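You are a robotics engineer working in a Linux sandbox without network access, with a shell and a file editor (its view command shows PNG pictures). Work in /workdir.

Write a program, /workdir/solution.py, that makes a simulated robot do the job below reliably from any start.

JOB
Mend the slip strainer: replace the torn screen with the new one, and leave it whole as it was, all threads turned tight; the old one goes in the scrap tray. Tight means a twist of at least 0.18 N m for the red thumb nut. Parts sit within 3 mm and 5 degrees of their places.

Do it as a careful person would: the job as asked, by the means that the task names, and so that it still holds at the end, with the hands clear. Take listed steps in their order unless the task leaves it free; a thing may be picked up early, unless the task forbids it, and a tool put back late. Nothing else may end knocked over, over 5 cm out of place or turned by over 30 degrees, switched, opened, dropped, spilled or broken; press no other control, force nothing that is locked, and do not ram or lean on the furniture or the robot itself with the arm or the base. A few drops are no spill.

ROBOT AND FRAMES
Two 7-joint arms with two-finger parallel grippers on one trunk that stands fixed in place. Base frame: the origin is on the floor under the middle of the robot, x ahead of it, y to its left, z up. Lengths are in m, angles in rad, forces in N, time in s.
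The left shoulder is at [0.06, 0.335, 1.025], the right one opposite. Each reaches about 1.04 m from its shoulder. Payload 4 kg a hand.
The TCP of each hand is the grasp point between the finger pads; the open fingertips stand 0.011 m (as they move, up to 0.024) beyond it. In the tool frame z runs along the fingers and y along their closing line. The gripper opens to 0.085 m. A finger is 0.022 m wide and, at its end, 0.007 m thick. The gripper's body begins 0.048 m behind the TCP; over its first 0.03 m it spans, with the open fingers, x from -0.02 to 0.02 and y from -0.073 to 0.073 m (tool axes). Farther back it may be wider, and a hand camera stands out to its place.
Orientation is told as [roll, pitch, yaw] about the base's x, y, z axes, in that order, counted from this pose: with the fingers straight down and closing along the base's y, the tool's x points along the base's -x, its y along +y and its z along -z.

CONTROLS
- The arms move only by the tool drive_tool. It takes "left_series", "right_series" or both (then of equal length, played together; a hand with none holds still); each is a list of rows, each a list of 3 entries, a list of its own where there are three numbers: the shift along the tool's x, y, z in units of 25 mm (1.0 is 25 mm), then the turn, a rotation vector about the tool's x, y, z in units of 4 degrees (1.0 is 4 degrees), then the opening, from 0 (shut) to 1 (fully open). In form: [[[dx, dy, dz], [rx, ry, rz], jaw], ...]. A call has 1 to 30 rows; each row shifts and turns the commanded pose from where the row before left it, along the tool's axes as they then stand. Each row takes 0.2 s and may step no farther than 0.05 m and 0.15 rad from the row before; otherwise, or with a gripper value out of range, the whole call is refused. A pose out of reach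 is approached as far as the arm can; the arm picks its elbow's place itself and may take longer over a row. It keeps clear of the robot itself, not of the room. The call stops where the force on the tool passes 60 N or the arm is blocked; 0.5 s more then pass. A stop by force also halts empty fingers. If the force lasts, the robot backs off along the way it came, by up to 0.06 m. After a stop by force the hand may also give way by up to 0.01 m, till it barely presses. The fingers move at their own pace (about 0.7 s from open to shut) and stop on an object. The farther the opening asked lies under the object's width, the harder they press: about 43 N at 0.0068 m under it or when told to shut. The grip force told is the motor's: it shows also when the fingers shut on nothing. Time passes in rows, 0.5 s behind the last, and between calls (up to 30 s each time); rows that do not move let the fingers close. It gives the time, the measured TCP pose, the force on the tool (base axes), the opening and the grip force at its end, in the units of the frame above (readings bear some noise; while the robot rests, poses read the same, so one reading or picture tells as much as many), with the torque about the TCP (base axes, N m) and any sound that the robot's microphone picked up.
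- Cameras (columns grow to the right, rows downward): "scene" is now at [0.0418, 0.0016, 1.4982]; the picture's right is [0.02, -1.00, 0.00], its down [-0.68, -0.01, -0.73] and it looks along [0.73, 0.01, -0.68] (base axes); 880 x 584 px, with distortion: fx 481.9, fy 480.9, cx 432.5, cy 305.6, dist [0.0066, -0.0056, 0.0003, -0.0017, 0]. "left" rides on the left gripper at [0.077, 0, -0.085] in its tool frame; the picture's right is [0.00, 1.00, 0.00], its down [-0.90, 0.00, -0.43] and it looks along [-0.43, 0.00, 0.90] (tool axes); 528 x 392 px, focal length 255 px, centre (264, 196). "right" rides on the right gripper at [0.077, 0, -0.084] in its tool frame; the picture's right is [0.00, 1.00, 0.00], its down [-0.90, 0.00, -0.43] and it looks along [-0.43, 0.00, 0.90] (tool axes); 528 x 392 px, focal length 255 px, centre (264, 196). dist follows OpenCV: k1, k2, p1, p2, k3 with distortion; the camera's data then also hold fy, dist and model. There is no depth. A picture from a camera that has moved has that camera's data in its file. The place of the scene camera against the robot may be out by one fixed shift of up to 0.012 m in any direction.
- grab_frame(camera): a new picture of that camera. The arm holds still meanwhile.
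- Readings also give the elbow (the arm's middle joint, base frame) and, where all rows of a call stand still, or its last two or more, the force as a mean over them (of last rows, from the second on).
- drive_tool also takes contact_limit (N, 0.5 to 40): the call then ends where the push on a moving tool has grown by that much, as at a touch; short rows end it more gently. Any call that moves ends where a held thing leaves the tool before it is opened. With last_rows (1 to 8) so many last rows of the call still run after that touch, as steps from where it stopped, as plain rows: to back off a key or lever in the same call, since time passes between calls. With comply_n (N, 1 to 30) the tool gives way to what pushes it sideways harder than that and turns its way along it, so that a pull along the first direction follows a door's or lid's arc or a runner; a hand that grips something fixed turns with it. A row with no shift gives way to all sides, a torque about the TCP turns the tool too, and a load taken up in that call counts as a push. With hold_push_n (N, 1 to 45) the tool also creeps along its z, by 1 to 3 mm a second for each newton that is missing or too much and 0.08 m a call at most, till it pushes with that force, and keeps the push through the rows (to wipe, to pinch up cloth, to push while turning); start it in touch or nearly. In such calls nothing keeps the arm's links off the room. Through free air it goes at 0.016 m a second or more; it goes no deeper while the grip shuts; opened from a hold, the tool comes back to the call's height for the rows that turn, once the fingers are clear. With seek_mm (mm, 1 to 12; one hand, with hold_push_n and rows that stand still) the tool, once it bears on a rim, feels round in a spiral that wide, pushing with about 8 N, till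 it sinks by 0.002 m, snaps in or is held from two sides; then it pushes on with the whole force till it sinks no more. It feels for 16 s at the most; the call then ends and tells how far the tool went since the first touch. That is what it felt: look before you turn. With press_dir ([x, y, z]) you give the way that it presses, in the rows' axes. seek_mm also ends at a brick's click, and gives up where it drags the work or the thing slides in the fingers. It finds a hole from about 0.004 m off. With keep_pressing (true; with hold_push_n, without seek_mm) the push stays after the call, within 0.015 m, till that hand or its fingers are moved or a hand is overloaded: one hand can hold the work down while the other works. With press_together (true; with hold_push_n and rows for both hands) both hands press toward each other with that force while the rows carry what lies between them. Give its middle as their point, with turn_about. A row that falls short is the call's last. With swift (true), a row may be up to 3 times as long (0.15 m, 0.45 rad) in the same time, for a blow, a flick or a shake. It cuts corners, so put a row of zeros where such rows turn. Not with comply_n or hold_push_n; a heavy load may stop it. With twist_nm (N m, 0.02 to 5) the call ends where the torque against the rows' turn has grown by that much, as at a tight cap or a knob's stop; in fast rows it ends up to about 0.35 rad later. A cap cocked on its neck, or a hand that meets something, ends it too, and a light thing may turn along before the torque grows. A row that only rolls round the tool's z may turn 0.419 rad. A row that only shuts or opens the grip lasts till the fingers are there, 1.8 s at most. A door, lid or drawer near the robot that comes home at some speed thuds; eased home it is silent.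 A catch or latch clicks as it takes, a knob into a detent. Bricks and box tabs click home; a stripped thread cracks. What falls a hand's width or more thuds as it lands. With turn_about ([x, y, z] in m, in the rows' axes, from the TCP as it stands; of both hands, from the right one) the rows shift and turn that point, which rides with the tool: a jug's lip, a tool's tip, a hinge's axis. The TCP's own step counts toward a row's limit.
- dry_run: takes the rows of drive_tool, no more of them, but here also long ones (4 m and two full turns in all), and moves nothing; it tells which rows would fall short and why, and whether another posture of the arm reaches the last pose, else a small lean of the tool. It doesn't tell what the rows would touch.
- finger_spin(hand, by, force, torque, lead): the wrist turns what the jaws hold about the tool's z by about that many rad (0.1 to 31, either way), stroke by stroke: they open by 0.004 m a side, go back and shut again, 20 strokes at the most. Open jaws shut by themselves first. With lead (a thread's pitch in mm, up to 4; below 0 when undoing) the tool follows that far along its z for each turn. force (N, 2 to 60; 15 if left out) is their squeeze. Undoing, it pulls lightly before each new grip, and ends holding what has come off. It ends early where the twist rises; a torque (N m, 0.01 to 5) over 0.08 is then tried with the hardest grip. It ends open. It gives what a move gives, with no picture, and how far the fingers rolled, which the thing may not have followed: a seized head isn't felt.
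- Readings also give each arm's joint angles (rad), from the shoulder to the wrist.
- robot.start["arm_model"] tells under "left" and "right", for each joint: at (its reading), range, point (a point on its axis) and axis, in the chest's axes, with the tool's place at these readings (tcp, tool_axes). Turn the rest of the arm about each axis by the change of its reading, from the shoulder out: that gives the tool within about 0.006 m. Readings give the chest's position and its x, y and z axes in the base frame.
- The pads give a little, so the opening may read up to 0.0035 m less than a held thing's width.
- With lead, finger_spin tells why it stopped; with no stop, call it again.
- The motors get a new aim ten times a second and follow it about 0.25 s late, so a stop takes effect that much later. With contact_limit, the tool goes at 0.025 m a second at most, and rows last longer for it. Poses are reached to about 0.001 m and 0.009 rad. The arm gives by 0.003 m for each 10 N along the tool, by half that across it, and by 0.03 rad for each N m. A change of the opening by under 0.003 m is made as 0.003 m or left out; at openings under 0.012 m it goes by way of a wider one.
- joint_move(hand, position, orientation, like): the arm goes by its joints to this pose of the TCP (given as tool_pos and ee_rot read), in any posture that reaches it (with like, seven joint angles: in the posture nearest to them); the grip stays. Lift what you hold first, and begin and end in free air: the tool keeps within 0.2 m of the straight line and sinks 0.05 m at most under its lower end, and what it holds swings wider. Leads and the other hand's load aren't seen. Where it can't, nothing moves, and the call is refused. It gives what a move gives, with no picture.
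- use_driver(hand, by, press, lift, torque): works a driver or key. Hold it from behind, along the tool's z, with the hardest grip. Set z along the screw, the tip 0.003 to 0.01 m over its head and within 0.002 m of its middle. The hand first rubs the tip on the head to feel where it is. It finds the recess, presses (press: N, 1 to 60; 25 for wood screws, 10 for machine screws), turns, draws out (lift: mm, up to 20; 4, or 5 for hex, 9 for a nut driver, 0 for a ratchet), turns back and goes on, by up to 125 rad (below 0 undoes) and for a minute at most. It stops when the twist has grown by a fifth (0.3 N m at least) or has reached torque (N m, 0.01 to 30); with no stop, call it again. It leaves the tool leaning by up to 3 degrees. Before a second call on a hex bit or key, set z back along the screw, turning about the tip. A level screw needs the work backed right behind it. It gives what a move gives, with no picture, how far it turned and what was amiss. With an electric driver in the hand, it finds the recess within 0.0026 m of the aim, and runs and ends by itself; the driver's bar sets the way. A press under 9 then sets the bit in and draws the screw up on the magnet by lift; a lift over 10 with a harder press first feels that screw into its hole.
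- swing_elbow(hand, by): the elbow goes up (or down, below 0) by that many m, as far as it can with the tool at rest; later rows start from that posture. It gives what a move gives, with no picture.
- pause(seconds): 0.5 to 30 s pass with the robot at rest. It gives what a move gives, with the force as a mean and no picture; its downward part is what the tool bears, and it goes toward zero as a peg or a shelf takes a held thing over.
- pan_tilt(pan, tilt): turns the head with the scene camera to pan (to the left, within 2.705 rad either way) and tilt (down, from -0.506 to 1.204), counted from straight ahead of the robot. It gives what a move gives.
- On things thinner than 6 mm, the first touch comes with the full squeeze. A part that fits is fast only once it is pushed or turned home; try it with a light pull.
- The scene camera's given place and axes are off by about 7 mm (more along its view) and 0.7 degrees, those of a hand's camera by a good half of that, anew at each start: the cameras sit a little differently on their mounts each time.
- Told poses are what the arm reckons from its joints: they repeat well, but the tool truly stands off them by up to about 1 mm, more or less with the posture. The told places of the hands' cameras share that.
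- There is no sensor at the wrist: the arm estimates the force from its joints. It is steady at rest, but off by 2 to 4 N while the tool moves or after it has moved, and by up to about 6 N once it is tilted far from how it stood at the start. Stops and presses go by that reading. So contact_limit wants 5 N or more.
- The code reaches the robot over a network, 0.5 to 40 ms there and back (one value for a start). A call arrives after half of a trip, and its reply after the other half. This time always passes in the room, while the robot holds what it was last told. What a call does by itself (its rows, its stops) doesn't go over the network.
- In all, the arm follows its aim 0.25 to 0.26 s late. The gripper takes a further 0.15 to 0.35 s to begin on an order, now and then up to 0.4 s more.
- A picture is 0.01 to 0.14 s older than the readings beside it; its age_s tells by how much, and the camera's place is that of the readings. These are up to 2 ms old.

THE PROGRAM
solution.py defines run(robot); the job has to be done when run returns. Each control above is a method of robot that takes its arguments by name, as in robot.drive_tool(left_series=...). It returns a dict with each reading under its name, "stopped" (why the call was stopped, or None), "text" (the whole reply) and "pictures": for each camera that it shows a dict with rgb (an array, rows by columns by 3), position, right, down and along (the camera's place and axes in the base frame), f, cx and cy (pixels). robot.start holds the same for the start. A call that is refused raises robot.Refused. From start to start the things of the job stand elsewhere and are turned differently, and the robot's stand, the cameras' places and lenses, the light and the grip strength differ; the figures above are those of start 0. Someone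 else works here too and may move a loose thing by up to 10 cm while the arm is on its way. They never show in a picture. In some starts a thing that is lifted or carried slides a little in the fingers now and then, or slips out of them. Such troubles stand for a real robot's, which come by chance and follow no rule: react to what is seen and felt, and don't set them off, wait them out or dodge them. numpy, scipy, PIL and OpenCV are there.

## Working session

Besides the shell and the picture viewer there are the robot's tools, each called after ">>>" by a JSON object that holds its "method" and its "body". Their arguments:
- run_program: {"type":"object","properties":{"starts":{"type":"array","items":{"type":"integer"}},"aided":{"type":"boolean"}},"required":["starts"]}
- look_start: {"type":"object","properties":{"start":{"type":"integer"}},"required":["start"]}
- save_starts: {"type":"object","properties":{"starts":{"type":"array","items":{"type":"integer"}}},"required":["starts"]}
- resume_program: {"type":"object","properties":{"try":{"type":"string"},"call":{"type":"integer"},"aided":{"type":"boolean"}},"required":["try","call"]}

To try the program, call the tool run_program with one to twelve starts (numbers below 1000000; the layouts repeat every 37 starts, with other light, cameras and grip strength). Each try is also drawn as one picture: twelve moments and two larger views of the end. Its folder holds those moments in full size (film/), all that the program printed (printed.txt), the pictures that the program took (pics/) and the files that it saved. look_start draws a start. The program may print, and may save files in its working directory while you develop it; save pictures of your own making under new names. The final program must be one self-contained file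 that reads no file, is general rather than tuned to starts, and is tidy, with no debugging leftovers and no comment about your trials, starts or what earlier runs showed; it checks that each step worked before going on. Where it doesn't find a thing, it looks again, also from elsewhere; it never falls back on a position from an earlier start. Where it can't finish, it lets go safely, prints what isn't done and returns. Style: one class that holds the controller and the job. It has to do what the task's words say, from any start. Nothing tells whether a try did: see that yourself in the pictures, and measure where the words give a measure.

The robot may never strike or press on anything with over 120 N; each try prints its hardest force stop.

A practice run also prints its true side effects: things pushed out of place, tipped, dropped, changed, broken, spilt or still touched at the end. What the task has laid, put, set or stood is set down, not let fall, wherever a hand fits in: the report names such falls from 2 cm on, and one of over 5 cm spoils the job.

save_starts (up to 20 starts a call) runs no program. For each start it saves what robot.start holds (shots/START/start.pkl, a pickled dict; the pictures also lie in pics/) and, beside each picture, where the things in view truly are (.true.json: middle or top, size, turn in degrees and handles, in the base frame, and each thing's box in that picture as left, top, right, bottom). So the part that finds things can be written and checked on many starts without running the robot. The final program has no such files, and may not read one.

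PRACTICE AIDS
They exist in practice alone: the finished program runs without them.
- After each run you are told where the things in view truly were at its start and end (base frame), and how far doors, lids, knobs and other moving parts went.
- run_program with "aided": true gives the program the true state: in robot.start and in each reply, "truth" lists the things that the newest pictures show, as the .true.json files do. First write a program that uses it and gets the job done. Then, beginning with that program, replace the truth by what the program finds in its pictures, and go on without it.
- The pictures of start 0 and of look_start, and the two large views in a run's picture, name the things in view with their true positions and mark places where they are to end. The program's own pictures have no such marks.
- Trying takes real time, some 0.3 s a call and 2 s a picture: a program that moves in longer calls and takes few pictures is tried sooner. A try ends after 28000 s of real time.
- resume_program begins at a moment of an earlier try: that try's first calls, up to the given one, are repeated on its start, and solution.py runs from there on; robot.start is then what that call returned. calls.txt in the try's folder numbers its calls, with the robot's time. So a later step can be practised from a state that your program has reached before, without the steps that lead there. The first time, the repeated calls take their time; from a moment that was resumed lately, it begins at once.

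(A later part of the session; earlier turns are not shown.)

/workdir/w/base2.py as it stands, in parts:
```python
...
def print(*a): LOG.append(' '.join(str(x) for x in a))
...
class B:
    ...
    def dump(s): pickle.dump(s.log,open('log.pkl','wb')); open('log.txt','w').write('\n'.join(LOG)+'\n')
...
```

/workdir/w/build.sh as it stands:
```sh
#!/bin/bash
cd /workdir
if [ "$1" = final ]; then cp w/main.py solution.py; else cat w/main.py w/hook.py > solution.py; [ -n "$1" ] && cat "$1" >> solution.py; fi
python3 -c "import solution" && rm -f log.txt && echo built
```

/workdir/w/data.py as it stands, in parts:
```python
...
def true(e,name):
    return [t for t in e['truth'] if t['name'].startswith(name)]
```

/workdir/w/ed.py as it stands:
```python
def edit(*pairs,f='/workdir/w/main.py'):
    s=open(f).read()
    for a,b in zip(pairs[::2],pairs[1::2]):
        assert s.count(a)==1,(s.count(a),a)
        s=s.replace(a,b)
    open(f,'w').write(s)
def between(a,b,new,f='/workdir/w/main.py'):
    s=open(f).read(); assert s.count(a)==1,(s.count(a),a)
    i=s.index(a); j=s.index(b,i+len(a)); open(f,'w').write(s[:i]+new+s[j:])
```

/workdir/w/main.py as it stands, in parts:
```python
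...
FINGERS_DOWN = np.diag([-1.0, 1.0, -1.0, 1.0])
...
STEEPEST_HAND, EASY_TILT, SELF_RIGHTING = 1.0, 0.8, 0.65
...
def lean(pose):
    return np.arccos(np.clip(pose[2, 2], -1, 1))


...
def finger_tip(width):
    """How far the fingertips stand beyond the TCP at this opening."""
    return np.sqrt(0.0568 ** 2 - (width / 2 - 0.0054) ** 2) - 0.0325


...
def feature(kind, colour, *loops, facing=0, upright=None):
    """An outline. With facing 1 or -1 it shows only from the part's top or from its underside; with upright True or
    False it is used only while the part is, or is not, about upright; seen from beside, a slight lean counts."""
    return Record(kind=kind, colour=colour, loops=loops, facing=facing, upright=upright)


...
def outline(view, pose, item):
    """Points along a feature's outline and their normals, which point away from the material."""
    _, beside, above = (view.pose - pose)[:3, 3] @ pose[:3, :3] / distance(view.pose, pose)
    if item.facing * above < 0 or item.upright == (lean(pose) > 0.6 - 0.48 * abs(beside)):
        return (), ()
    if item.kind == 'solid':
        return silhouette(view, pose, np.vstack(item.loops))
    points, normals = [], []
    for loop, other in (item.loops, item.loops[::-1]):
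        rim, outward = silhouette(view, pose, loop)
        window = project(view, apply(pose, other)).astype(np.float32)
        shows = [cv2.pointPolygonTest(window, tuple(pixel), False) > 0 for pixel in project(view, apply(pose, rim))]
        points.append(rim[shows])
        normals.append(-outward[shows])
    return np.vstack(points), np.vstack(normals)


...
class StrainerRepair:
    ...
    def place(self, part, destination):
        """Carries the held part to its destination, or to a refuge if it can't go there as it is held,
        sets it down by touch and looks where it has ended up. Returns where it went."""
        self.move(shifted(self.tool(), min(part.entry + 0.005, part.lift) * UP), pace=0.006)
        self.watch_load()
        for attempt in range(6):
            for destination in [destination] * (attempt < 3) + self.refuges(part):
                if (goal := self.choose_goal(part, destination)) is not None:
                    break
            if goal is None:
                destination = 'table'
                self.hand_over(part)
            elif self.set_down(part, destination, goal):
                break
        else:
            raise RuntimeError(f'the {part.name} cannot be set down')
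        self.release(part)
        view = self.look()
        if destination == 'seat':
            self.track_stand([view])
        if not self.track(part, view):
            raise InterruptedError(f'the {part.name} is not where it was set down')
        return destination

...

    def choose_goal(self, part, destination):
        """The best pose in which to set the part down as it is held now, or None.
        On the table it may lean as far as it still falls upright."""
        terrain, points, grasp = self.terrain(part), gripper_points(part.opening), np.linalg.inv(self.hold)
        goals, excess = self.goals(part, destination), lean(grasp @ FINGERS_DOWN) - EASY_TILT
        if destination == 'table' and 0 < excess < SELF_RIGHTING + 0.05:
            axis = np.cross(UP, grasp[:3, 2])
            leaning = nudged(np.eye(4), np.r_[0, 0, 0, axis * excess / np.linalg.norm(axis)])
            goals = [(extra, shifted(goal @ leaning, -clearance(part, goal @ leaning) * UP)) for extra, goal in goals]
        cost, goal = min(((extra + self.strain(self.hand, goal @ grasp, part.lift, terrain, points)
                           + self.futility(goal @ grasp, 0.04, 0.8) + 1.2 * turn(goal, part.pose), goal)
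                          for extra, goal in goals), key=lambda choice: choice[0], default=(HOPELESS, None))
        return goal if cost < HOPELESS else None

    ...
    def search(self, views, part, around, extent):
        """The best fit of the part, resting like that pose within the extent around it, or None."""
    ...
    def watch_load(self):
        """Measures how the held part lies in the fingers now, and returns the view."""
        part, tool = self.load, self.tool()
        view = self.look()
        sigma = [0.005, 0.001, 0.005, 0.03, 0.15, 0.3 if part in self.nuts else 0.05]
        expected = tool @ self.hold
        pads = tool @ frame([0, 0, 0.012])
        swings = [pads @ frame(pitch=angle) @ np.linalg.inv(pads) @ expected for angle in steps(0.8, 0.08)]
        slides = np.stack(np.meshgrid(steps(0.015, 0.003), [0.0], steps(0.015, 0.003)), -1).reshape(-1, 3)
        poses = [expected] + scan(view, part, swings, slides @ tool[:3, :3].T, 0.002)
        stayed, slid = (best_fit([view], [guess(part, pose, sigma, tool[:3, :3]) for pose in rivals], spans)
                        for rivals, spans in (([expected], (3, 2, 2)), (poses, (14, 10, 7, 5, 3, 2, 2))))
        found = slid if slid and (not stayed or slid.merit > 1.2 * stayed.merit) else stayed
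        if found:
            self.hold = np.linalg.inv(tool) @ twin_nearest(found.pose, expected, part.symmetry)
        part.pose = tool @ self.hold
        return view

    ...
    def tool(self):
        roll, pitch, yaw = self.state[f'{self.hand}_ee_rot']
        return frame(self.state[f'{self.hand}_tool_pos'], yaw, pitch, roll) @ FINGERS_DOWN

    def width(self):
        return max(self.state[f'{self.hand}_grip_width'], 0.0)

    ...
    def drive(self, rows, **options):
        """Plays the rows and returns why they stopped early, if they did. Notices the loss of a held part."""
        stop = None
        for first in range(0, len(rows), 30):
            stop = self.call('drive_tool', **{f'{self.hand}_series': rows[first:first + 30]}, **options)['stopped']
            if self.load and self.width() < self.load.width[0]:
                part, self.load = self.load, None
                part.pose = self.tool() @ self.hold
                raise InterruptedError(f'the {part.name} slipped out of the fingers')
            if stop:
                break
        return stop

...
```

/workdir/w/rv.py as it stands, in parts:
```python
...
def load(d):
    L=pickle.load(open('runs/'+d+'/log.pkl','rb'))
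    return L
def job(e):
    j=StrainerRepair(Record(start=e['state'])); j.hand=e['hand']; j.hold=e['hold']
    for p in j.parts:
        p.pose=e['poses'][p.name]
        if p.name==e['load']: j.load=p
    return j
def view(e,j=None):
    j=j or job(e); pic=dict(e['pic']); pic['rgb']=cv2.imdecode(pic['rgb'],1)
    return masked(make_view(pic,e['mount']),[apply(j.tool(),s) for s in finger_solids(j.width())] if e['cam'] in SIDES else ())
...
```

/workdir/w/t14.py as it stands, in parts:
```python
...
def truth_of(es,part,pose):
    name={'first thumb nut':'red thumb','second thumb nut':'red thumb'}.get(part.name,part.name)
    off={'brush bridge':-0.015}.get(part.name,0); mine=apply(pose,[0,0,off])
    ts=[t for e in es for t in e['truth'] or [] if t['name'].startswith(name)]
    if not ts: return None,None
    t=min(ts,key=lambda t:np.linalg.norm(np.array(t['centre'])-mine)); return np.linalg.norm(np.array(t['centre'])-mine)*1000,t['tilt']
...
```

View /workdir/w/a.png

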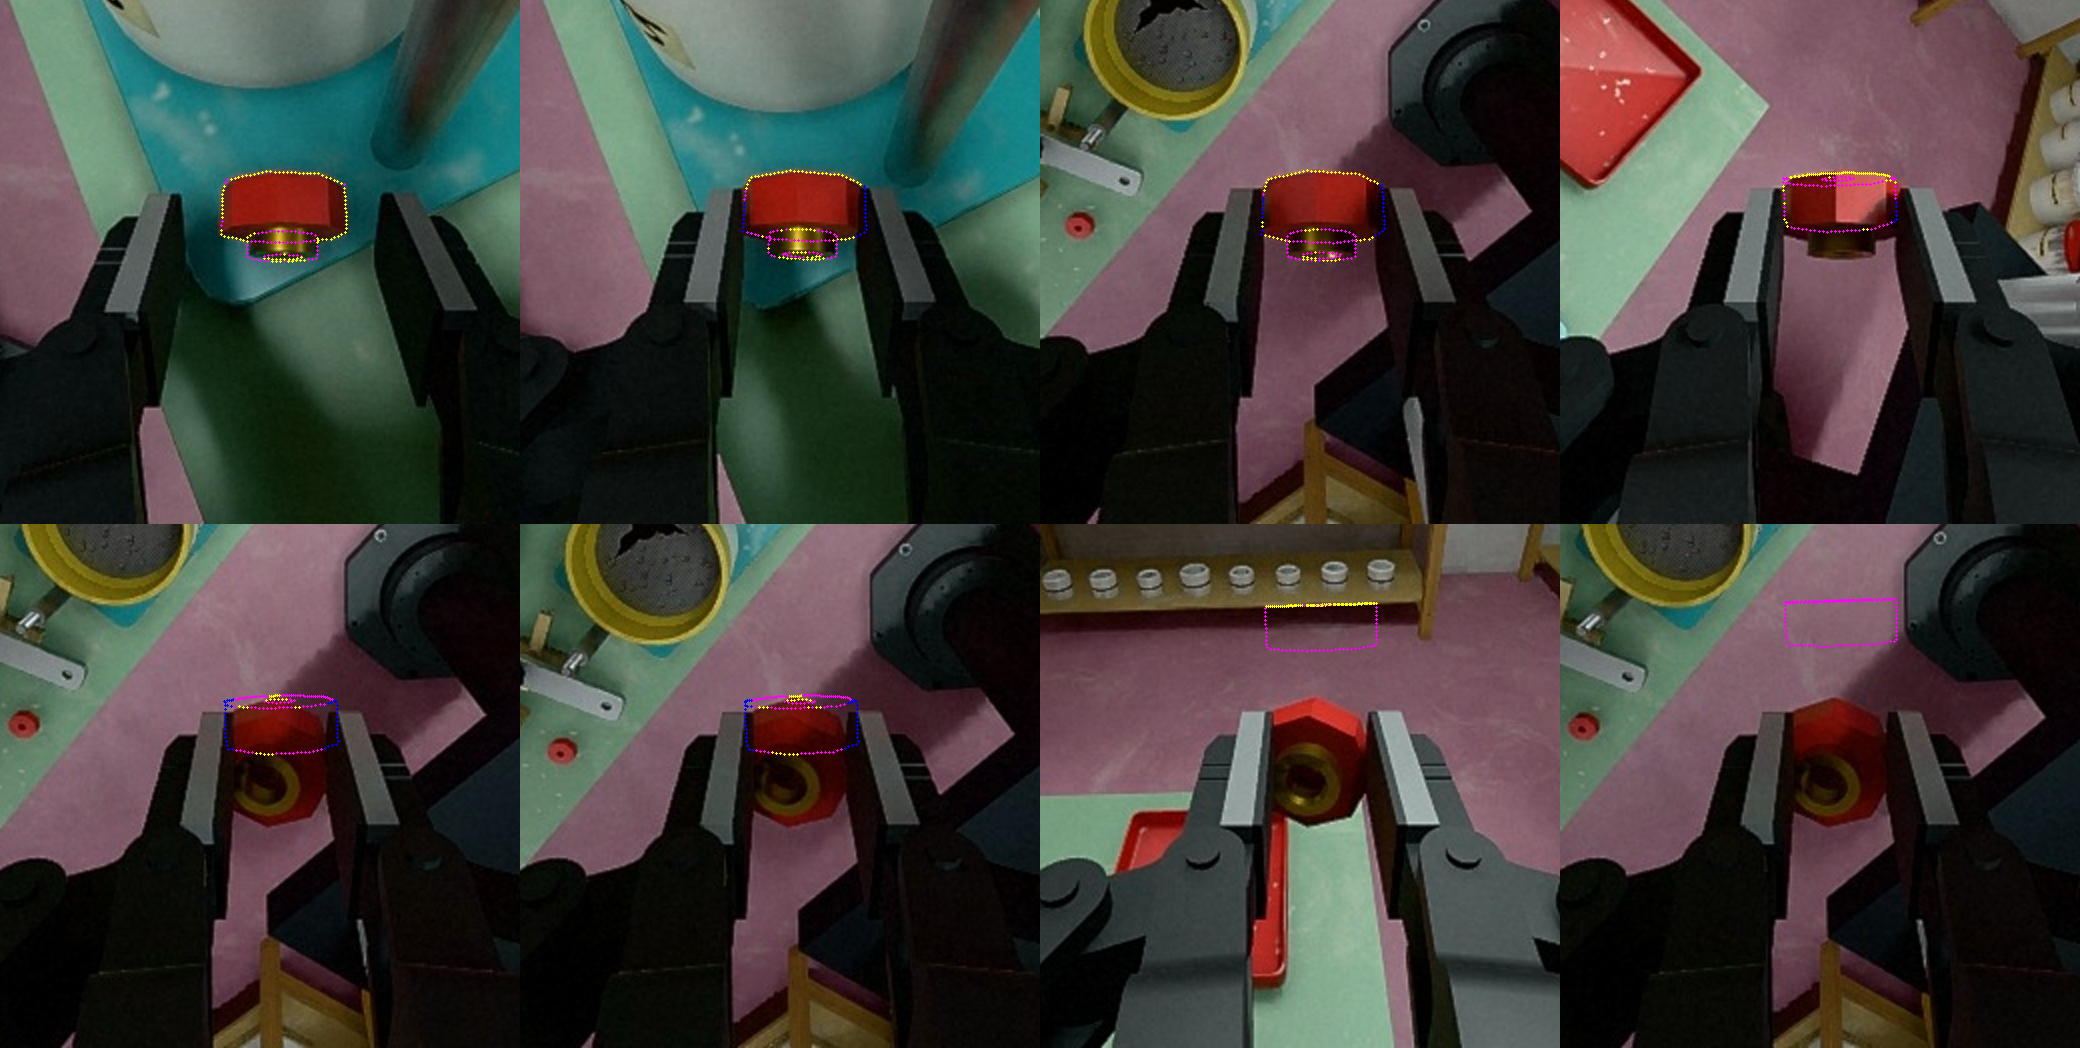

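```bash
cd /workdir; cat > w/t45.py <<'EOF'
from t14 import *
from multiprocessing import Pool
def one(d):
    out=[]
    L=load(d)
    for k,e in enumerate(L):
        if not e.get('load') or not e.get('truth') or WHAT not in e['load']: continue
        j=job(e); v=view(e); j.look=lambda: v; p=j.load
        before=j.tool()@j.hold
        j.watch_load()
        err,tilt=truth_of([e],p,p.pose); e0,_=truth_of([e],p,before)
        if err is None: continue
        out.append((d,k,err,abs(tilt-np.degrees(lean(p.pose))),e0,j.hold[:3,3].copy(),j.width(),np.degrees(lean(np.linalg.inv(j.hold)@FINGERS_DOWN))))
    return out
WHAT=sys.argv[1]
if __name__=='__main__':
    ds=[x[5:-8] for pat in sys.argv[3:] for x in sorted(glob.glob('runs/'+pat+'/log.pkl'))]
    with Pool(2) as p: R=sum(p.map(one,ds,1),[])
    pickle.dump(R,open('w/'+sys.argv[2],'wb'))
    err=np.array([r[2] for r in R]); t=np.array([r[3] for r in R])
    print(len(R),'err pct',np.percentile(err,[50,90,97,99]),'tilt',np.percentile(t,[50,90,97,99]),'>4mm',(err>4).sum())
    for r in R:
        if r[2]>4: print(r[0],r[1],'err %.1f tilt %.0f before %.1f'%r[2:5],r[5],r[6],round(r[7]))
EOF
time python3 w/t45.py nut wl_a.pkl '02[0-9]*' '03*'
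```

```text
1393 err pct [ 1.2952  2.1891  3.9218 34.9203] tilt [ 0.4878  1.4031 52.8135 74.2337] >4mm 42
020_start1032 53 err 8.7 tilt 111 before 4.4 [-0.0068 -0.0028  0.0237] 0.0285 45
020_start1032 54 err 4.2 tilt 155 before 9.6 [-0.0036 -0.0015  0.0202] 0.0285 42
020_start1032 55 err 4.3 tilt 153 before 4.0 [-0.0031 -0.0015  0.0205] 0.0285 40
020_start1032 57 err 6.5 tilt 164 before 3.5 [-0.0049 -0.0014  0.0225] 0.0285 37
022_start1036 90 err 4.5 tilt 63 before 4.5 [ 0.0006 -0.0003  0.0227] 0.0275 23
022_start1037 55 err 13.6 tilt 19 before 1.3 [-0.0114 -0.0003  0.0281] 0.0281 50
022_start1037 57 err 16.3 tilt 24 before 1.2 [ 0.0057 -0.0001  0.0065] 0.0281 49
032_start1088 55 err 8.0 tilt 21 before 0.8 [-0.0052  0.0006  0.0353] 0.0275 107
032_start1088 56 err 12.5 tilt 53 before 12.5 [-0.0055  0.0003  0.038 ] 0.0227 114
032_start1088 57 err 13.5 tilt 53 before 13.5 [-0.0055  0.0003  0.038 ] 0.0227 114
032_start1088 58 err 34.3 tilt 77 before 12.1 [0.017  0.0003 0.051 ] 0.0227 110
032_start1088 59 err 34.7 tilt 59 before 34.7 [0.017  0.0003 0.051 ] 0.0225 110
032_start1088 60 err 34.6 tilt 59 before 34.6 [0.017  0.0003 0.051 ] 0.0225 110
032_start1088 61 err 34.6 tilt 78 before 34.6 [0.017  0.0003 0.051 ] 0.0225 110
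032_start1088 62 err 35.4 tilt 58 before 35.4 [0.017  0.0003 0.051 ] 0.0225 110
032_start1088 63 err 35.2 tilt 58 before 35.2 [0.017  0.0003 0.051 ] 0.0225 110
032_start1088 64 err 35.3 tilt 77 before 35.3 [0.017  0.0003 0.051 ] 0.0225 110
032_start1088 65 err 35.1 tilt 59 before 35.1 [0.017  0.0003 0.051 ] 0.0225 110
032_start1088 66 err 34.8 tilt 59 before 34.8 [0.017  0.0003 0.051 ] 0.0225 110
032_start1088 67 err 35.0 tilt 77 before 35.0 [0.017  0.0003 0.051 ] 0.0225 110
032_start1088 68 err 34.5 tilt 60 before 34.5 [0.017  0.0003 0.051 ] 0.0225 110
032_start1088 69 err 35.0 tilt 60 before 35.0 [0.017  0.0003 0.051 ] 0.0225 110
032_start1088 70 err 35.3 tilt 76 before 35.3 [0.017  0.0003 0.051 ] 0.0225 110
032_start1088 71 err 35.4 tilt 60 before 35.4 [0.017  0.0003 0.051 ] 0.0225 110
032_start1088 72 err 34.7 tilt 60 before 34.7 [0.017  0.0003 0.051 ] 0.0225 110
032_start1088 73 err 34.6 tilt 60 before 34.6 [0.017  0.0003 0.051 ] 0.0225 110
032_start1088 74 err 34.9 tilt 62 before 34.9 [0.017  0.0003 0.051 ] 0.0225 110
032_start1088 75 err 35.1 tilt 76 before 35.1 [0.017  0.0003 0.051 ] 0.0225 110
032_start1088 76 err 34.5 tilt 61 before 34.5 [0.017  0.0003 0.051 ] 0.0225 110
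032_start1088 77 err 35.5 tilt 62 before 35.5 [0.017  0.0003 0.051 ] 0.0225 110
032_start1088 78 err 35.0 tilt 75 before 35.0 [0.017  0.0003 0.051 ] 0.0225 110
032_start1088 79 err 35.1 tilt 63 before 35.1 [0.017  0.0003 0.051 ] 0.022 110
032_start1088 80 err 34.7 tilt 62 before 34.7 [0.017  0.0003 0.051 ] 0.022 110
032_start1088 81 err 34.5 tilt 74 before 34.5 [0.017  0.0003 0.051 ] 0.022 110
032_start1088 82 err 34.5 tilt 63 before 34.5 [0.017  0.0003 0.051 ] 0.022 110
032_start1088 83 err 34.4 tilt 64 before 34.4 [0.017  0.0003 0.051 ] 0.022 110
032_start1088 84 err 34.2 tilt 74 before 34.2 [0.017  0.0003 0.051 ] 0.022 110
032_start1088 85 err 35.0 tilt 65 before 35.0 [0.017  0.0003 0.051 ] 0.022 110
032_start1088 86 err 34.9 tilt 64 before 34.9 [0.017  0.0003 0.051 ] 0.022 110
032_start1088 87 err 34.9 tilt 73 before 34.9 [0.017  0.0003 0.051 ] 0.022 110
032_start1090 123 err 4.4 tilt 1 before 2.5 [ 0.0006 -0.0005  0.0161] 0.0276 1
032_start1094 54 err 4.2 tilt 3 before 2.1 [ 0.0026 -0.0008  0.0208] 0.0277 33
real	1m52.240s
user	3m37.445s
sys	0m3.311s
```

```bash
cd /workdir/w; python3 - <<'EOF'
from ed import *
edit('''    """An outline. With facing 1 or -1 it shows only from the part's top or from its underside; with upright True or
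    False it is used only while the part is, or is not, about upright; seen from beside, a slight lean counts."""
    return Record(kind=kind, colour=colour, loops=loops, facing=facing, upright=upright)''',
'''    """An outline. With facing 1 or -1 it shows only from the part's top or from its underside, and a flat one not
    edge-on; with upright True or False it is used only while the part is, or is not, about upright; seen from
    beside, a slight lean counts."""
    grazing = 0.2 if facing and np.ptp(np.vstack(loops)[:, 2]) == 0 else 0.0
    return Record(kind=kind, colour=colour, loops=loops, facing=facing, grazing=grazing, upright=upright)''',
'''    if item.facing * above < 0 or item.upright''','''    if item.facing * above < item.grazing or item.upright''')
EOF
cd ..; time python3 w/t45.py nut wl_b.pkl '02[0-9]*' '03*' | grep -v "032_start1088 [6-8]"
```

```text
1393 err pct [ 1.2947  2.1871  3.788  34.9203] tilt [ 0.4878  1.387  52.8135 73.2063] >4mm 40
020_start1032 53 err 8.7 tilt 111 before 4.4 [-0.0068 -0.0028  0.0237] 0.0285 45
020_start1032 54 err 4.2 tilt 155 before 9.6 [-0.0036 -0.0015  0.0202] 0.0285 42
020_start1032 55 err 4.3 tilt 153 before 4.0 [-0.0031 -0.0015  0.0205] 0.0285 40
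020_start1032 57 err 6.5 tilt 164 before 3.5 [-0.0049 -0.0014  0.0225] 0.0285 37
022_start1036 90 err 4.5 tilt 63 before 4.5 [ 0.0006 -0.0003  0.0227] 0.0275 23
032_start1088 55 err 5.8 tilt 26 before 0.8 [-0.0053  0.0007  0.0327] 0.0275 100
032_start1088 56 err 12.5 tilt 53 before 12.5 [-0.0055  0.0003  0.038 ] 0.0227 114
032_start1088 57 err 13.5 tilt 53 before 13.5 [-0.0055  0.0003  0.038 ] 0.0227 114
032_start1088 58 err 12.1 tilt 73 before 12.1 [-0.0055  0.0003  0.038 ] 0.0227 114
032_start1088 59 err 34.7 tilt 59 before 34.7 [0.017  0.0003 0.051 ] 0.0225 110
032_start1090 123 err 4.4 tilt 1 before 2.5 [ 0.0006 -0.0005  0.0161] 0.0276 1
032_start1094 54 err 4.2 tilt 3 before 2.1 [ 0.0026 -0.0008  0.0208] 0.0277 33
real	1m51.617s
user	3m36.778s
sys	0m2.840s
```

```bash
cd /workdir; cat > w/t46.py <<'EOF'
from t14 import *
from multiprocessing import Pool
def one(d):
    out=[]
    L=load(d)
    for k,e in enumerate(L):
        if not e.get('load') or not e.get('truth'): continue
        j=job(e); v=view(e); j.look=lambda: v; p=j.load
        got=[]; bf=M.best_fit
        def spy(*a):
            r=bf(*a); got.append(r); return r
        M.best_fit=spy; j.watch_load(); M.best_fit=bf
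        row=[d,k,p.name]
        for g in got:
            if g:
                err,tilt=truth_of([e],p,g.pose)
                row.append(None if err is None else (g.merit,err,abs(tilt-np.degrees(lean(g.pose))),g.seen,g.agreement))
            else: row.append(None)
        out.append(row)
    return out
if __name__=='__main__':
    ds=[x[5:-8] for pat in sys.argv[1:] for x in sorted(glob.glob('runs/'+pat+'/log.pkl'))]
    with Pool(2) as p: R=sum(p.map(one,ds,1),[])
    pickle.dump(R,open('w/wl_both.pkl','wb'))
EOF
time python3 w/t46.py '02[2-9]*' '03*'; cat > w/t47.py <<'EOF'
import pickle,numpy as np
R=pickle.load(open('w/wl_both.pkl','rb'))
for name in ('nut','bridge','screen'):
    rows=[r for r in R if name in r[2]]
    print(name,len(rows),'no stay',sum(r[3] is None for r in rows),'none',sum(r[3] is None and r[4] is None for r in rows))
    for r in sorted([r for r in rows if r[3] and r[4] and r[4][0]>1.12*r[3][0] and (abs(r[3][1]-r[4][1])>0.8 or abs(r[3][2]-r[4][2])>3)],key=lambda r:r[4][0]/r[3][0]):
        print('  ',r[0],r[1],'ratio %.2f'%(r[4][0]/r[3][0]),'stay %.1f/%.0f slid %.1f/%.0f'%(*r[3][1:3],*r[4][1:3]),'BAD' if r[4][1]+r[4][2]/4>r[3][1]+r[3][2]/4 else '')
EOF
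python3 w/t47.py
```

```text
nut 1210 no stay 44 none 37
   022_start1040 13 ratio 1.14 stay 1.0/1 slid 2.0/0 BAD
   027_start1067 87 ratio 1.15 stay 1.4/0 slid 10.5/15 BAD
   027_start1065 93 ratio 1.16 stay 1.6/0 slid 5.0/10 BAD
   022_start1040 93 ratio 1.17 stay 0.7/1 slid 2.3/15 BAD
   027_start1069 87 ratio 1.30 stay 6.9/15 slid 1.6/1 
   032_start1088 55 ratio 1.31 stay 0.6/1 slid 5.8/26 BAD
   024_start1051 71 ratio 1.33 stay 7.1/25 slid 2.7/3 
bridge 767 no stay 6 none 0
   028_start1072 60 ratio 1.14 stay 2.8/2 slid 0.9/1 
   029_start1081 105 ratio 1.15 stay 1.2/0 slid 0.3/1 
   030_start1081 87 ratio 1.17 stay 1.4/0 slid 0.3/0 
   030_start1080 43 ratio 1.24 stay 3.9/1 slid 1.1/1 
   030_start1075 109 ratio 1.28 stay 10.4/60 slid 14.7/59 BAD
   032_start1094 105 ratio 1.28 stay 4.4/1 slid 1.4/0 
   028_start1073 95 ratio 1.35 stay 2.1/0 slid 1.0/1 
   030_start1080 44 ratio 1.36 stay 3.9/1 slid 1.3/1 
   029_start1081 68 ratio 1.43 stay 2.5/0 slid 1.7/1 
   031_start1080 43 ratio 1.58 stay 2.7/0 slid 0.3/1 
   030_start1075 110 ratio 1.86 stay 16.8/57 slid 0.8/0 
   030_start1075 107 ratio 2.25 stay 11.1/14 slid 1.3/0 
   030_start1075 105 ratio 2.42 stay 21.8/34 slid 1.3/1 
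   028_start1073 52 ratio 3.16 stay 9.0/1 slid 1.1/1 
screen 294 no stay 13 none 0
   027_start1069 53 ratio 2.51 stay 2.3/2 slid 0.7/0 
   027_start1066 52 ratio 2.71 stay 2.2/1 slid 1.3/0 
   032_start1090 52 ratio 2.81 stay 4.9/4 slid 0.6/0 
   024_start1060 52 ratio 3.99 stay 2.2/2 slid 1.3/0 
   027_start1064 52 ratio 4.29 stay 2.5/4 slid 1.2/0 
   027_start1067 52 ratio 4.48 stay 2.7/4 slid 0.8/0 
real	4m20.206s
user	8m21.788s
sys	0m3.961s
```

```bash
cd /workdir/w; python3 - <<'EOF'
from ed import *
edit('''        sets it down by touch and looks where it has ended up. Returns where it went."""''',
'''        sets it down by touch and looks where it has ended up. Returns where it went.
        A part that two hand-overs have not righted is laid down as it is, to be taken anew."""''',
'''                if (goal := self.choose_goal(part, destination)) is not None:''',
'''                if (goal := self.choose_goal(part, destination, any_way_up=attempt > 1)) is not None:''',
'''    def choose_goal(self, part, destination):''','''    def choose_goal(self, part, destination, any_way_up):''',
'''        if destination == 'table' and 0 < excess < SELF_RIGHTING + 0.05:''',
'''        if destination == 'table' and excess > 0 and (any_way_up or excess < SELF_RIGHTING + 0.05):''',
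'''        found = slid if slid and (not stayed or slid.merit > 1.2 * stayed.merit) else stayed
''','''        if slid and part in self.nuts and (slid.pose - tool)[:3, 3] @ tool[:3, 2] > finger_tip(self.width()) + 0.007:
            slid = None
        found = slid if slid and (not stayed or slid.merit > 1.2 * stayed.merit) else stayed
''',
'''        """Measures how the held part lies in the fingers now, and returns the view."""''',
'''        """Measures how the held part lies in the fingers now, and returns the view.
        A fit that puts a nut out beyond the fingertips cannot be true."""''',
'''            if self.load and self.width() < self.load.width[0]:''','''            if self.load and self.width() < min(self.load.width[0], 0.008):''')
EOF
awk 'length>120' main.py; cd ..; grep -h -B1 "!! .*slipped out" runs/02[4-9]*/log.txt runs/03*/log.txt | grep "^ *#" | grep -o "w [-0-9.]* " | sort | uniq -c | sort -k3 | tail -20; python3 w/t14.py '03*' > w/o4.txt; cp w/main.py w/main_new.py; cp w/main_v8.py w/main.py; python3 w/t14.py '03*' > w/o5.txt; cp w/main_new.py w/main.py; wc -l w/o4.txt; diff <(cut -d'|' -f1,2 w/o5.txt) <(cut -d'|' -f1,2 w/o4.txt) | head -60
```

```text
     24 w 0.0000 
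      1 w 0.0155 
      1 w 4 
      1 w 7 
      1 w 8 
      1 w 9 
Still running in the background as job /tmp/bash_jobs.1000/667d36497999 (pid 12990).
```

```bash
cd /workdir; wc -l w/o4.txt w/o5.txt; cat /tmp/bash_jobs.1000/667d36497999/stdout | tail -5; cmp w/main.py w/main_v8.py && echo "main is v8 now"; ps aux | grep t14 | head -3
```

```text
  183 w/o4.txt
    0 w/o5.txt
  183 total
      1 w 0.0155 
      1 w 4 
      1 w 7 
      1 w 8 
      1 w 9 
main is v8 now
agent    13335  0.0  0.0   4320  2632 ?        S    06:46   0:00 grep t14
```

```bash
cd /workdir; cmp w/main.py w/main_new.py && echo restored; python3 - <<'EOF'
import re
a=open('w/o5.txt').read().splitlines(); b=open('w/o4.txt').read().splitlines()
def e(l):
    m=re.search(r'lean (\d+) \| err (\S+) tilt (\S+)',l)
    return None if not m else (float(m[2]) if m[2]!='None' else -1, abs(int(m[1])-int(m[3])) if m[3]!='None' else -1)
n=0
for x,y in zip(a,b):
    p,q=e(x),e(y)
    if (p is None)!=(q is None) or (p and (abs(p[0]-q[0])>1 or abs(p[1]-q[1])>4)): print(x[:95]); print(y[:95]); print()
print(len(a),len(b))
EOF
```

```text
restored
63 031_start1080 91 brush  0.17 seen 0.31 agr 0.88 lean 51 | err 1214.9 tilt 0 | - 0.00 0.06 - 
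63 031_start1080 91 brush  0.17 none

103 031_start1087 45 brush  0.17 seen 0.20 agr 0.85 lean 42 | err 908.5 tilt 0 | - 0.07 0.00 - 
103 031_start1087 45 brush  0.17 none

177 032_start1095 31 first  0.17 none
177 032_start1095 31 first  0.17 seen 0.41 agr 0.99 lean 40 | err 349.1 tilt 0 | 0.31 0.90 0.33

183 183
```

```bash
cd /workdir; cp w/main.py w/main_v9.py; w/build.sh
```

```text
built
```

>>> {"method": "run_program", "body": {"starts": [1096,1097,1098,1099,1100,1101,1102,1103,1104,1105,1106,1107], "aided": true}}

```text
start 1096: the program ran to its end; ended at 1481 s after 448 calls; force stops 0; side effects: none; picture: runs/033_start1096/film.png
truly, at the start (base frame, m): strainer stand middle [0.602, -0.04, 0.811], turned -87.0 degrees; new screen middle [0.794, 0.075, 0.76], turned 178.0 degrees; brush bridge middle [0.602, -0.04, 0.853], turned -87.0 degrees; red thumb nut middle [0.596, 0.045, 0.876], turned -87.0 degrees; red thumb nut middle [0.607, -0.125, 0.876], turned -87.0 degrees; torn screen middle [0.602, -0.04, 0.827], turned -87.0 degrees; mend scrap top [0.65, -0.278, 0.744], turned -90.0 degrees; square rod middle [0.605, 0.274, 0.781], turned -90.0 degrees; scrap tray middle [0.65, -0.278, 0.754], turned -90.0 degrees; square rod middle [0.605, 0.31, 0.781], turned -90.0 degrees; square rod middle [0.605, 0.346, 0.781], turned -90.0 degrees; rod block middle [0.605, 0.31, 0.752], turned -90.0 degrees; upturned bud vase middle [0.745, 0.31, 0.799], turned -90.0 degrees
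truly, at the end (base frame, m): strainer stand middle [0.601, -0.04, 0.811], turned -86.0 degrees; new screen middle [0.602, -0.039, 0.827], turned 175.0 degrees; brush bridge middle [0.602, -0.039, 0.853], turned -86.0 degrees; red thumb nut middle [0.596, 0.045, 0.876], turned 148.0 degrees; red thumb nut middle [0.607, -0.125, 0.876], turned 96.0 degrees; torn screen middle [0.656, -0.282, 0.764], turned -90.0 degrees; mend scrap top [0.65, -0.278, 0.744], turned -90.0 degrees; square rod middle [0.605, 0.346, 0.781], turned -90.0 degrees
The strainer is mended and the torn screen lies in the scrap tray.
calls 448 time 1481 cpu 54

start 1097: the program ran to its end; ended at 1465 s after 441 calls; force stops 0; side effects: none; picture: runs/033_start1097/film.png
truly, at the start (base frame, m): strainer stand middle [0.635, 0.076, 0.811], turned -86.0 degrees; new screen middle [0.809, 0.143, 0.76], turned 135.0 degrees; brush bridge middle [0.635, 0.076, 0.853], turned -86.0 degrees; red thumb nut middle [0.629, 0.161, 0.876], turned -86.0 degrees; red thumb nut middle [0.64, -0.009, 0.876], turned -86.0 degrees; torn screen middle [0.635, 0.076, 0.827], turned -86.0 degrees; mend scrap top [0.7, -0.178, 0.744], turned -90.0 degrees; square rod middle [0.655, 0.374, 0.781], turned -90.0 degrees; square rod middle [0.655, 0.41, 0.781], turned -90.0 degrees; square rod middle [0.655, 0.446, 0.781], turned -90.0 degrees; rod block middle [0.655, 0.41, 0.752], turned -90.0 degrees; upturned bud vase middle [0.795, 0.41, 0.799], turned -90.0 degrees
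truly, at the end (base frame, m): strainer stand middle [0.634, 0.076, 0.811], turned -86.0 degrees; new screen middle [0.635, 0.076, 0.827], turned 121.0 degrees; brush bridge middle [0.634, 0.076, 0.853], turned -86.0 degrees; red thumb nut middle [0.628, 0.161, 0.876], turned 29.0 degrees; red thumb nut middle [0.64, -0.009, 0.876], turned 107.0 degrees; torn screen middle [0.701, -0.176, 0.764], turned -119.0 degrees; mend scrap top [0.7, -0.178, 0.744], turned -90.0 degrees; square rod middle [0.655, 0.446, 0.781], turned -90.0 degrees; square rod middle [0.655, 0.41, 0.781], turned -90.0 degrees
The strainer is mended and the torn screen lies in the scrap tray.
calls 441 time 1466 cpu 56

start 1098: the program ran to its end; ended at 1458 s after 424 calls; force stops 0; side effects: none; picture: runs/033_start1098/film.png
truly, at the start (base frame, m): strainer stand middle [0.664, 0.077, 0.811], turned -96.0 degrees; new screen middle [0.845, 0.093, 0.76], turned -22.0 degrees; brush bridge middle [0.664, 0.077, 0.853], turned -96.0 degrees; red thumb nut middle [0.672, 0.162, 0.876], turned -96.0 degrees; red thumb nut middle [0.656, -0.008, 0.876], turned -96.0 degrees; torn screen middle [0.664, 0.077, 0.827], turned -96.0 degrees; mend scrap top [0.716, -0.17, 0.744], turned 51.0 degrees; square rod middle [0.655, 0.324, 0.781], turned -90.0 degrees; square rod middle [0.655, 0.36, 0.781], turned -90.0 degrees; square rod middle [0.655, 0.396, 0.781], turned -90.0 degrees; rod block middle [0.655, 0.36, 0.752], turned -90.0 degrees; upturned bud vase middle [0.795, 0.36, 0.799], turned -90.0 degrees; scrap tray middle [0.716, -0.17, 0.754], turned 51.0 degrees; bisque collar middle [0.795, 0.36, 0.755], turned -90.0 degrees
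truly, at the end (base frame, m): strainer stand middle [0.664, 0.077, 0.811], turned -96.0 degrees; new screen middle [0.664, 0.076, 0.827], turned -34.0 degrees; brush bridge middle [0.664, 0.077, 0.853], turned -96.0 degrees; red thumb nut middle [0.672, 0.162, 0.876], turned -59.0 degrees; red thumb nut middle [0.655, -0.008, 0.876], turned -51.0 degrees; torn screen middle [0.716, -0.17, 0.764], turned -102.0 degrees; mend scrap top [0.716, -0.17, 0.744], turned 51.0 degrees; square rod middle [0.655, 0.396, 0.781], turned -90.0 degrees
The strainer is mended and the torn screen lies in the scrap tray.
calls 424 time 1458 cpu 60

start 1099: the program ran to its end; ended at 1422 s after 438 calls; force stops 0; side effects: none; picture: runs/033_start1099/film.png
truly, at the start (base frame, m): strainer stand middle [0.644, 0.122, 0.811], turned -87.0 degrees; new screen middle [0.761, 0.335, 0.76], turned -94.0 degrees; brush bridge middle [0.644, 0.122, 0.853], turned -87.0 degrees; red thumb nut middle [0.64, 0.207, 0.876], turned -87.0 degrees; red thumb nut middle [0.648, 0.037, 0.876], turned -87.0 degrees; torn screen middle [0.644, 0.122, 0.827], turned -87.0 degrees; mend scrap top [0.65, -0.128, 0.744], turned -90.0 degrees; square rod middle [0.605, 0.424, 0.781], turned -90.0 degrees; scrap tray middle [0.65, -0.128, 0.754], turned -90.0 degrees; square rod middle [0.605, 0.46, 0.781], turned -90.0 degrees; square rod middle [0.605, 0.496, 0.781], turned -90.0 degrees; rod block middle [0.605, 0.46, 0.752], turned -90.0 degrees
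truly, at the end (base frame, m): strainer stand middle [0.644, 0.122, 0.811], turned -87.0 degrees; new screen middle [0.644, 0.122, 0.827], turned -106.0 degrees; brush bridge middle [0.645, 0.121, 0.853], turned -87.0 degrees; red thumb nut middle [0.64, 0.207, 0.876], turned -34.0 degrees; red thumb nut middle [0.648, 0.037, 0.876], turned -32.0 degrees; torn screen middle [0.65, -0.128, 0.764], turned -164.0 degrees; mend scrap top [0.65, -0.128, 0.744], turned -90.0 degrees; square rod middle [0.605, 0.496, 0.781], turned -90.0 degrees; square rod middle [0.605, 0.46, 0.781], turned -90.0 degrees; square rod middle [0.605, 0.424, 0.781], turned -90.0 degrees; rod block middle [0.605, 0.46, 0.752], turned -90.0 degrees
The strainer is mended and the torn screen lies in the scrap tray.
calls 438 time 1422 cpu 56

start 1100: the program ran to its end; ended at 1432 s after 437 calls; force stops 0; side effects: none; picture: runs/033_start1100/film.png
truly, at the start (base frame, m): strainer stand middle [0.591, 0.144, 0.811], turned -95.0 degrees; new screen middle [0.764, 0.217, 0.76], turned -86.0 degrees; brush bridge middle [0.591, 0.144, 0.853], turned -95.0 degrees; red thumb nut middle [0.598, 0.229, 0.876], turned -95.0 degrees; red thumb nut middle [0.584, 0.06, 0.876], turned -95.0 degrees; torn screen middle [0.591, 0.144, 0.827], turned -95.0 degrees; mend scrap top [0.669, -0.109, 0.744], turned 3.0 degrees; scrap tray middle [0.669, -0.109, 0.754], turned 3.0 degrees; square rod middle [0.605, 0.324, 0.781], turned -90.0 degrees; square rod middle [0.605, 0.36, 0.781], turned -90.0 degrees; square rod middle [0.605, 0.396, 0.781], turned -90.0 degrees; rod block middle [0.605, 0.36, 0.752], turned -90.0 degrees; upturned bud vase middle [0.745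, 0.36, 0.799], turned -90.0 degrees
truly, at the end (base frame, m): strainer stand middle [0.591, 0.144, 0.811], turned -95.0 degrees; new screen middle [0.591, 0.145, 0.827], turned -90.0 degrees; brush bridge middle [0.591, 0.145, 0.853], turned -95.0 degrees; red thumb nut middle [0.598, 0.229, 0.876], turned 7.0 degrees; red thumb nut middle [0.583, 0.06, 0.876], turned -40.0 degrees; torn screen middle [0.668, -0.109, 0.764], turned -86.0 degrees; mend scrap top [0.669, -0.109, 0.744], turned 3.0 degrees; square rod middle [0.605, 0.396, 0.781], turned -90.0 degrees; square rod middle [0.605, 0.36, 0.781], turned -90.0 degrees; rod block middle [0.605, 0.36, 0.752], turned -90.0 degrees
The strainer is mended and the torn screen lies in the scrap tray.
calls 437 time 1432 cpu 56

start 1101: the program ran to its end; ended at 1441 s after 432 calls; force stops 0; side effects: none; picture: runs/033_start1101/film.png
truly, at the start (base frame, m): strainer stand middle [0.622, 0.112, 0.811], turned -95.0 degrees; new screen middle [0.798, 0.161, 0.76], turned 6.0 degrees; brush bridge middle [0.622, 0.112, 0.853], turned -95.0 degrees; red thumb nut middle [0.629, 0.196, 0.876], turned -95.0 degrees; red thumb nut middle [0.615, 0.027, 0.876], turned -95.0 degrees; torn screen middle [0.622, 0.112, 0.827], turned -95.0 degrees; mend scrap top [0.7, -0.178, 0.744], turned -90.0 degrees; scrap tray middle [0.7, -0.178, 0.754], turned -90.0 degrees
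truly, at the end (base frame, m): strainer stand middle [0.622, 0.111, 0.811], turned -95.0 degrees; new screen middle [0.623, 0.111, 0.827], turned -18.0 degrees; brush bridge middle [0.622, 0.111, 0.853], turned -95.0 degrees; red thumb nut middle [0.629, 0.196, 0.876], turned -41.0 degrees; red thumb nut middle [0.615, 0.027, 0.876], turned -57.0 degrees; torn screen middle [0.7, -0.177, 0.764], turned -90.0 degrees; mend scrap top [0.7, -0.178, 0.744], turned -90.0 degrees; square rod middle [0.655, 0.446, 0.781], turned -90.0 degrees; square rod middle [0.655, 0.41, 0.781], turned -90.0 degrees
The strainer is mended and the torn screen lies in the scrap tray.
calls 432 time 1441 cpu 57

start 1102: the program ran to its end; ended at 1456 s after 427 calls; force stops 0; side effects: none; picture: runs/033_start1102/film.png
truly, at the start (base frame, m): strainer stand middle [0.655, 0.072, 0.811], turned -98.0 degrees; new screen middle [0.827, 0.089, 0.76], turned -160.0 degrees; brush bridge middle [0.655, 0.072, 0.853], turned -98.0 degrees; red thumb nut middle [0.667, 0.156, 0.876], turned -98.0 degrees; red thumb nut middle [0.642, -0.012, 0.876], turned -98.0 degrees; torn screen middle [0.655, 0.072, 0.827], turned -98.0 degrees; mend scrap top [0.664, -0.215, 0.744], turned -6.0 degrees; square rod middle [0.655, 0.274, 0.781], turned -90.0 degrees; square rod middle [0.655, 0.31, 0.781], turned -90.0 degrees; square rod middle [0.655, 0.346, 0.781], turned -90.0 degrees; rod block middle [0.655, 0.31, 0.752], turned -90.0 degrees; scrap tray middle [0.664, -0.215, 0.754], turned -6.0 degrees
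truly, at the end (base frame, m): strainer stand middle [0.654, 0.073, 0.811], turned -98.0 degrees; new screen middle [0.654, 0.073, 0.827], turned -174.0 degrees; brush bridge middle [0.655, 0.073, 0.853], turned -98.0 degrees; red thumb nut middle [0.666, 0.157, 0.876], turned -152.0 degrees; red thumb nut middle [0.642, -0.012, 0.876], turned -62.0 degrees; torn screen middle [0.664, -0.215, 0.764], turned -97.0 degrees; mend scrap top [0.664, -0.215, 0.744], turned -6.0 degrees
The strainer is mended and the torn screen lies in the scrap tray.
calls 427 time 1456 cpu 62

start 1103: the program ran to its end; ended at 1475 s after 445 calls; force stops 0; side effects: none; picture: runs/033_start1103/film.png
truly, at the start (base frame, m): strainer stand middle [0.677, 0.023, 0.811], turned -93.0 degrees; new screen middle [0.846, 0.061, 0.76], turned -60.0 degrees; brush bridge middle [0.677, 0.023, 0.853], turned -93.0 degrees; red thumb nut middle [0.681, 0.108, 0.876], turned -93.0 degrees; red thumb nut middle [0.673, -0.062, 0.876], turned -93.0 degrees; torn screen middle [0.677, 0.023, 0.827], turned -93.0 degrees; mend scrap top [0.755, -0.223, 0.744], turned 131.0 degrees; square rod middle [0.705, 0.224, 0.781], turned -90.0 degrees; square rod middle [0.705, 0.26, 0.781], turned -90.0 degrees; square rod middle [0.705, 0.296, 0.781], turned -90.0 degrees; rod block middle [0.705, 0.26, 0.752], turned -90.0 degrees; scrap tray middle [0.755, -0.223, 0.754], turned 131.0 degrees; upturned bud vase middle [0.845, 0.26, 0.799], turned -90.0 degrees
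truly, at the end (base frame, m): strainer stand middle [0.679, 0.021, 0.811], turned -94.0 degrees; new screen middle [0.679, 0.022, 0.827], turned -70.0 degrees; brush bridge middle [0.679, 0.022, 0.853], turned -95.0 degrees; red thumb nut middle [0.686, 0.106, 0.876], turned -134.0 degrees; red thumb nut middle [0.672, -0.064, 0.876], turned -96.0 degrees; torn screen middle [0.755, -0.221, 0.764], turned -94.0 degrees; mend scrap top [0.755, -0.223, 0.744], turned 131.0 degrees
The strainer is mended and the torn screen lies in the scrap tray.
calls 445 time 1475 cpu 60

start 1104: the program ran to its end; ended at 1485 s after 442 calls; force stops 0; side effects: none; picture: runs/033_start1104/film.png
truly, at the start (base frame, m): strainer stand middle [0.696, -0.066, 0.811], turned -84.0 degrees; new screen middle [0.751, 0.152, 0.76], turned -70.0 degrees; brush bridge middle [0.696, -0.066, 0.853], turned -84.0 degrees; red thumb nut middle [0.687, 0.018, 0.876], turned -84.0 degrees; red thumb nut middle [0.704, -0.151, 0.876], turned -84.0 degrees; torn screen middle [0.696, -0.066, 0.827], turned -84.0 degrees; mend scrap top [0.7, -0.278, 0.744], turned -90.0 degrees; scrap tray middle [0.7, -0.278, 0.754], turned -90.0 degrees; square rod middle [0.655, 0.274, 0.781], turned -90.0 degrees
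truly, at the end (base frame, m): strainer stand middle [0.695, -0.066, 0.811], turned -84.0 degrees; new screen middle [0.695, -0.067, 0.827], turned -104.0 degrees; brush bridge middle [0.695, -0.067, 0.853], turned -84.0 degrees; red thumb nut middle [0.686, 0.018, 0.876], turned 18.0 degrees; red thumb nut middle [0.704, -0.151, 0.876], turned -63.0 degrees; torn screen middle [0.704, -0.27, 0.764], turned -76.0 degrees; mend scrap top [0.7, -0.278, 0.744], turned -90.0 degrees
The strainer is mended and the torn screen lies in the scrap tray.
calls 442 time 1485 cpu 55

start 1105: the program ran to its end; ended at 1608 s after 486 calls; force stops 0; side effects: none; picture: runs/033_start1105/film.png
truly, at the start (base frame, m): strainer stand middle [0.576, -0.03, 0.811], turned -90.0 degrees; new screen middle [0.749, -0.086, 0.76], turned 62.0 degrees; brush bridge middle [0.576, -0.03, 0.853], turned -90.0 degrees; red thumb nut middle [0.575, 0.055, 0.876], turned -90.0 degrees; red thumb nut middle [0.576, -0.115, 0.876], turned -90.0 degrees; torn screen middle [0.576, -0.03, 0.827], turned -90.0 degrees; mend scrap top [0.65, -0.278, 0.744], turned -90.0 degrees
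truly, at the end (base frame, m): strainer stand middle [0.572, -0.029, 0.811], turned -90.0 degrees; new screen middle [0.571, -0.03, 0.827], turned 67.0 degrees; brush bridge middle [0.573, -0.03, 0.853], turned 90.0 degrees; red thumb nut middle [0.572, 0.056, 0.876], turned 12.0 degrees; red thumb nut middle [0.572, -0.114, 0.876], turned -15.0 degrees; torn screen middle [0.652, -0.277, 0.764], turned -90.0 degrees; mend scrap top [0.65, -0.278, 0.744], turned -90.0 degrees; square rod middle [0.605, 0.346, 0.781], turned -90.0 degrees
Trying again: the brush bridge slipped out of the fingers.
The strainer is mended and the torn screen lies in the scrap tray.
calls 486 time 1608 cpu 78

start 1106: the program ran to its end; ended at 1416 s after 419 calls; force stops 0; side effects: none; picture: runs/033_start1106/film.png
truly, at the start (base frame, m): strainer stand middle [0.682, -0.062, 0.811], turned -92.0 degrees; new screen middle [0.622, 0.167, 0.76], turned -87.0 degrees; brush bridge middle [0.682, -0.062, 0.853], turned -92.0 degrees; red thumb nut middle [0.685, 0.023, 0.876], turned -92.0 degrees; red thumb nut middle [0.679, -0.147, 0.876], turned -92.0 degrees; torn screen middle [0.682, -0.062, 0.827], turned -92.0 degrees; mend scrap top [0.65, -0.278, 0.744], turned -90.0 degrees; scrap tray middle [0.65, -0.278, 0.754], turned -90.0 degrees
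truly, at the end (base frame, m): strainer stand middle [0.681, -0.062, 0.811], turned -92.0 degrees; new screen middle [0.681, -0.061, 0.827], turned -86.0 degrees; brush bridge middle [0.682, -0.062, 0.853], turned -92.0 degrees; red thumb nut middle [0.684, 0.023, 0.876], turned -157.0 degrees; red thumb nut middle [0.678, -0.147, 0.876], turned -86.0 degrees; torn screen middle [0.653, -0.285, 0.764], turned -105.0 degrees; mend scrap top [0.65, -0.278, 0.744], turned -90.0 degrees; square rod middle [0.605, 0.346, 0.781], turned -90.0 degrees
The strainer is mended and the torn screen lies in the scrap tray.
calls 419 time 1416 cpu 61

start 1107: the program ran to its end; ended at 1429 s after 435 calls; force stops 0; side effects: none; picture: runs/033_start1107/film.png
truly, at the start (base frame, m): strainer stand middle [0.614, -0.102, 0.811], turned -91.0 degrees; new screen middle [0.705, 0.097, 0.76], turned 78.0 degrees; brush bridge middle [0.614, -0.102, 0.853], turned -91.0 degrees; red thumb nut middle [0.615, -0.017, 0.876], turned -91.0 degrees; red thumb nut middle [0.613, -0.187, 0.876], turned -91.0 degrees; torn screen middle [0.614, -0.102, 0.827], turned -91.0 degrees; mend scrap top [0.65, -0.328, 0.744], turned -90.0 degrees; square rod middle [0.605, 0.224, 0.781], turned -90.0 degrees; scrap tray middle [0.65, -0.328, 0.754], turned -90.0 degrees
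truly, at the end (base frame, m): strainer stand middle [0.614, -0.102, 0.811], turned -91.0 degrees; new screen middle [0.614, -0.102, 0.827], turned 47.0 degrees; brush bridge middle [0.614, -0.102, 0.853], turned -90.0 degrees; red thumb nut middle [0.614, -0.017, 0.876], turned -35.0 degrees; red thumb nut middle [0.613, -0.187, 0.876], turned -81.0 degrees; torn screen middle [0.65, -0.327, 0.764], turned -92.0 degrees; mend scrap top [0.65, -0.328, 0.744], turned -90.0 degrees
The strainer is mended and the torn screen lies in the scrap tray.
calls 435 time 1429 cpu 60
```

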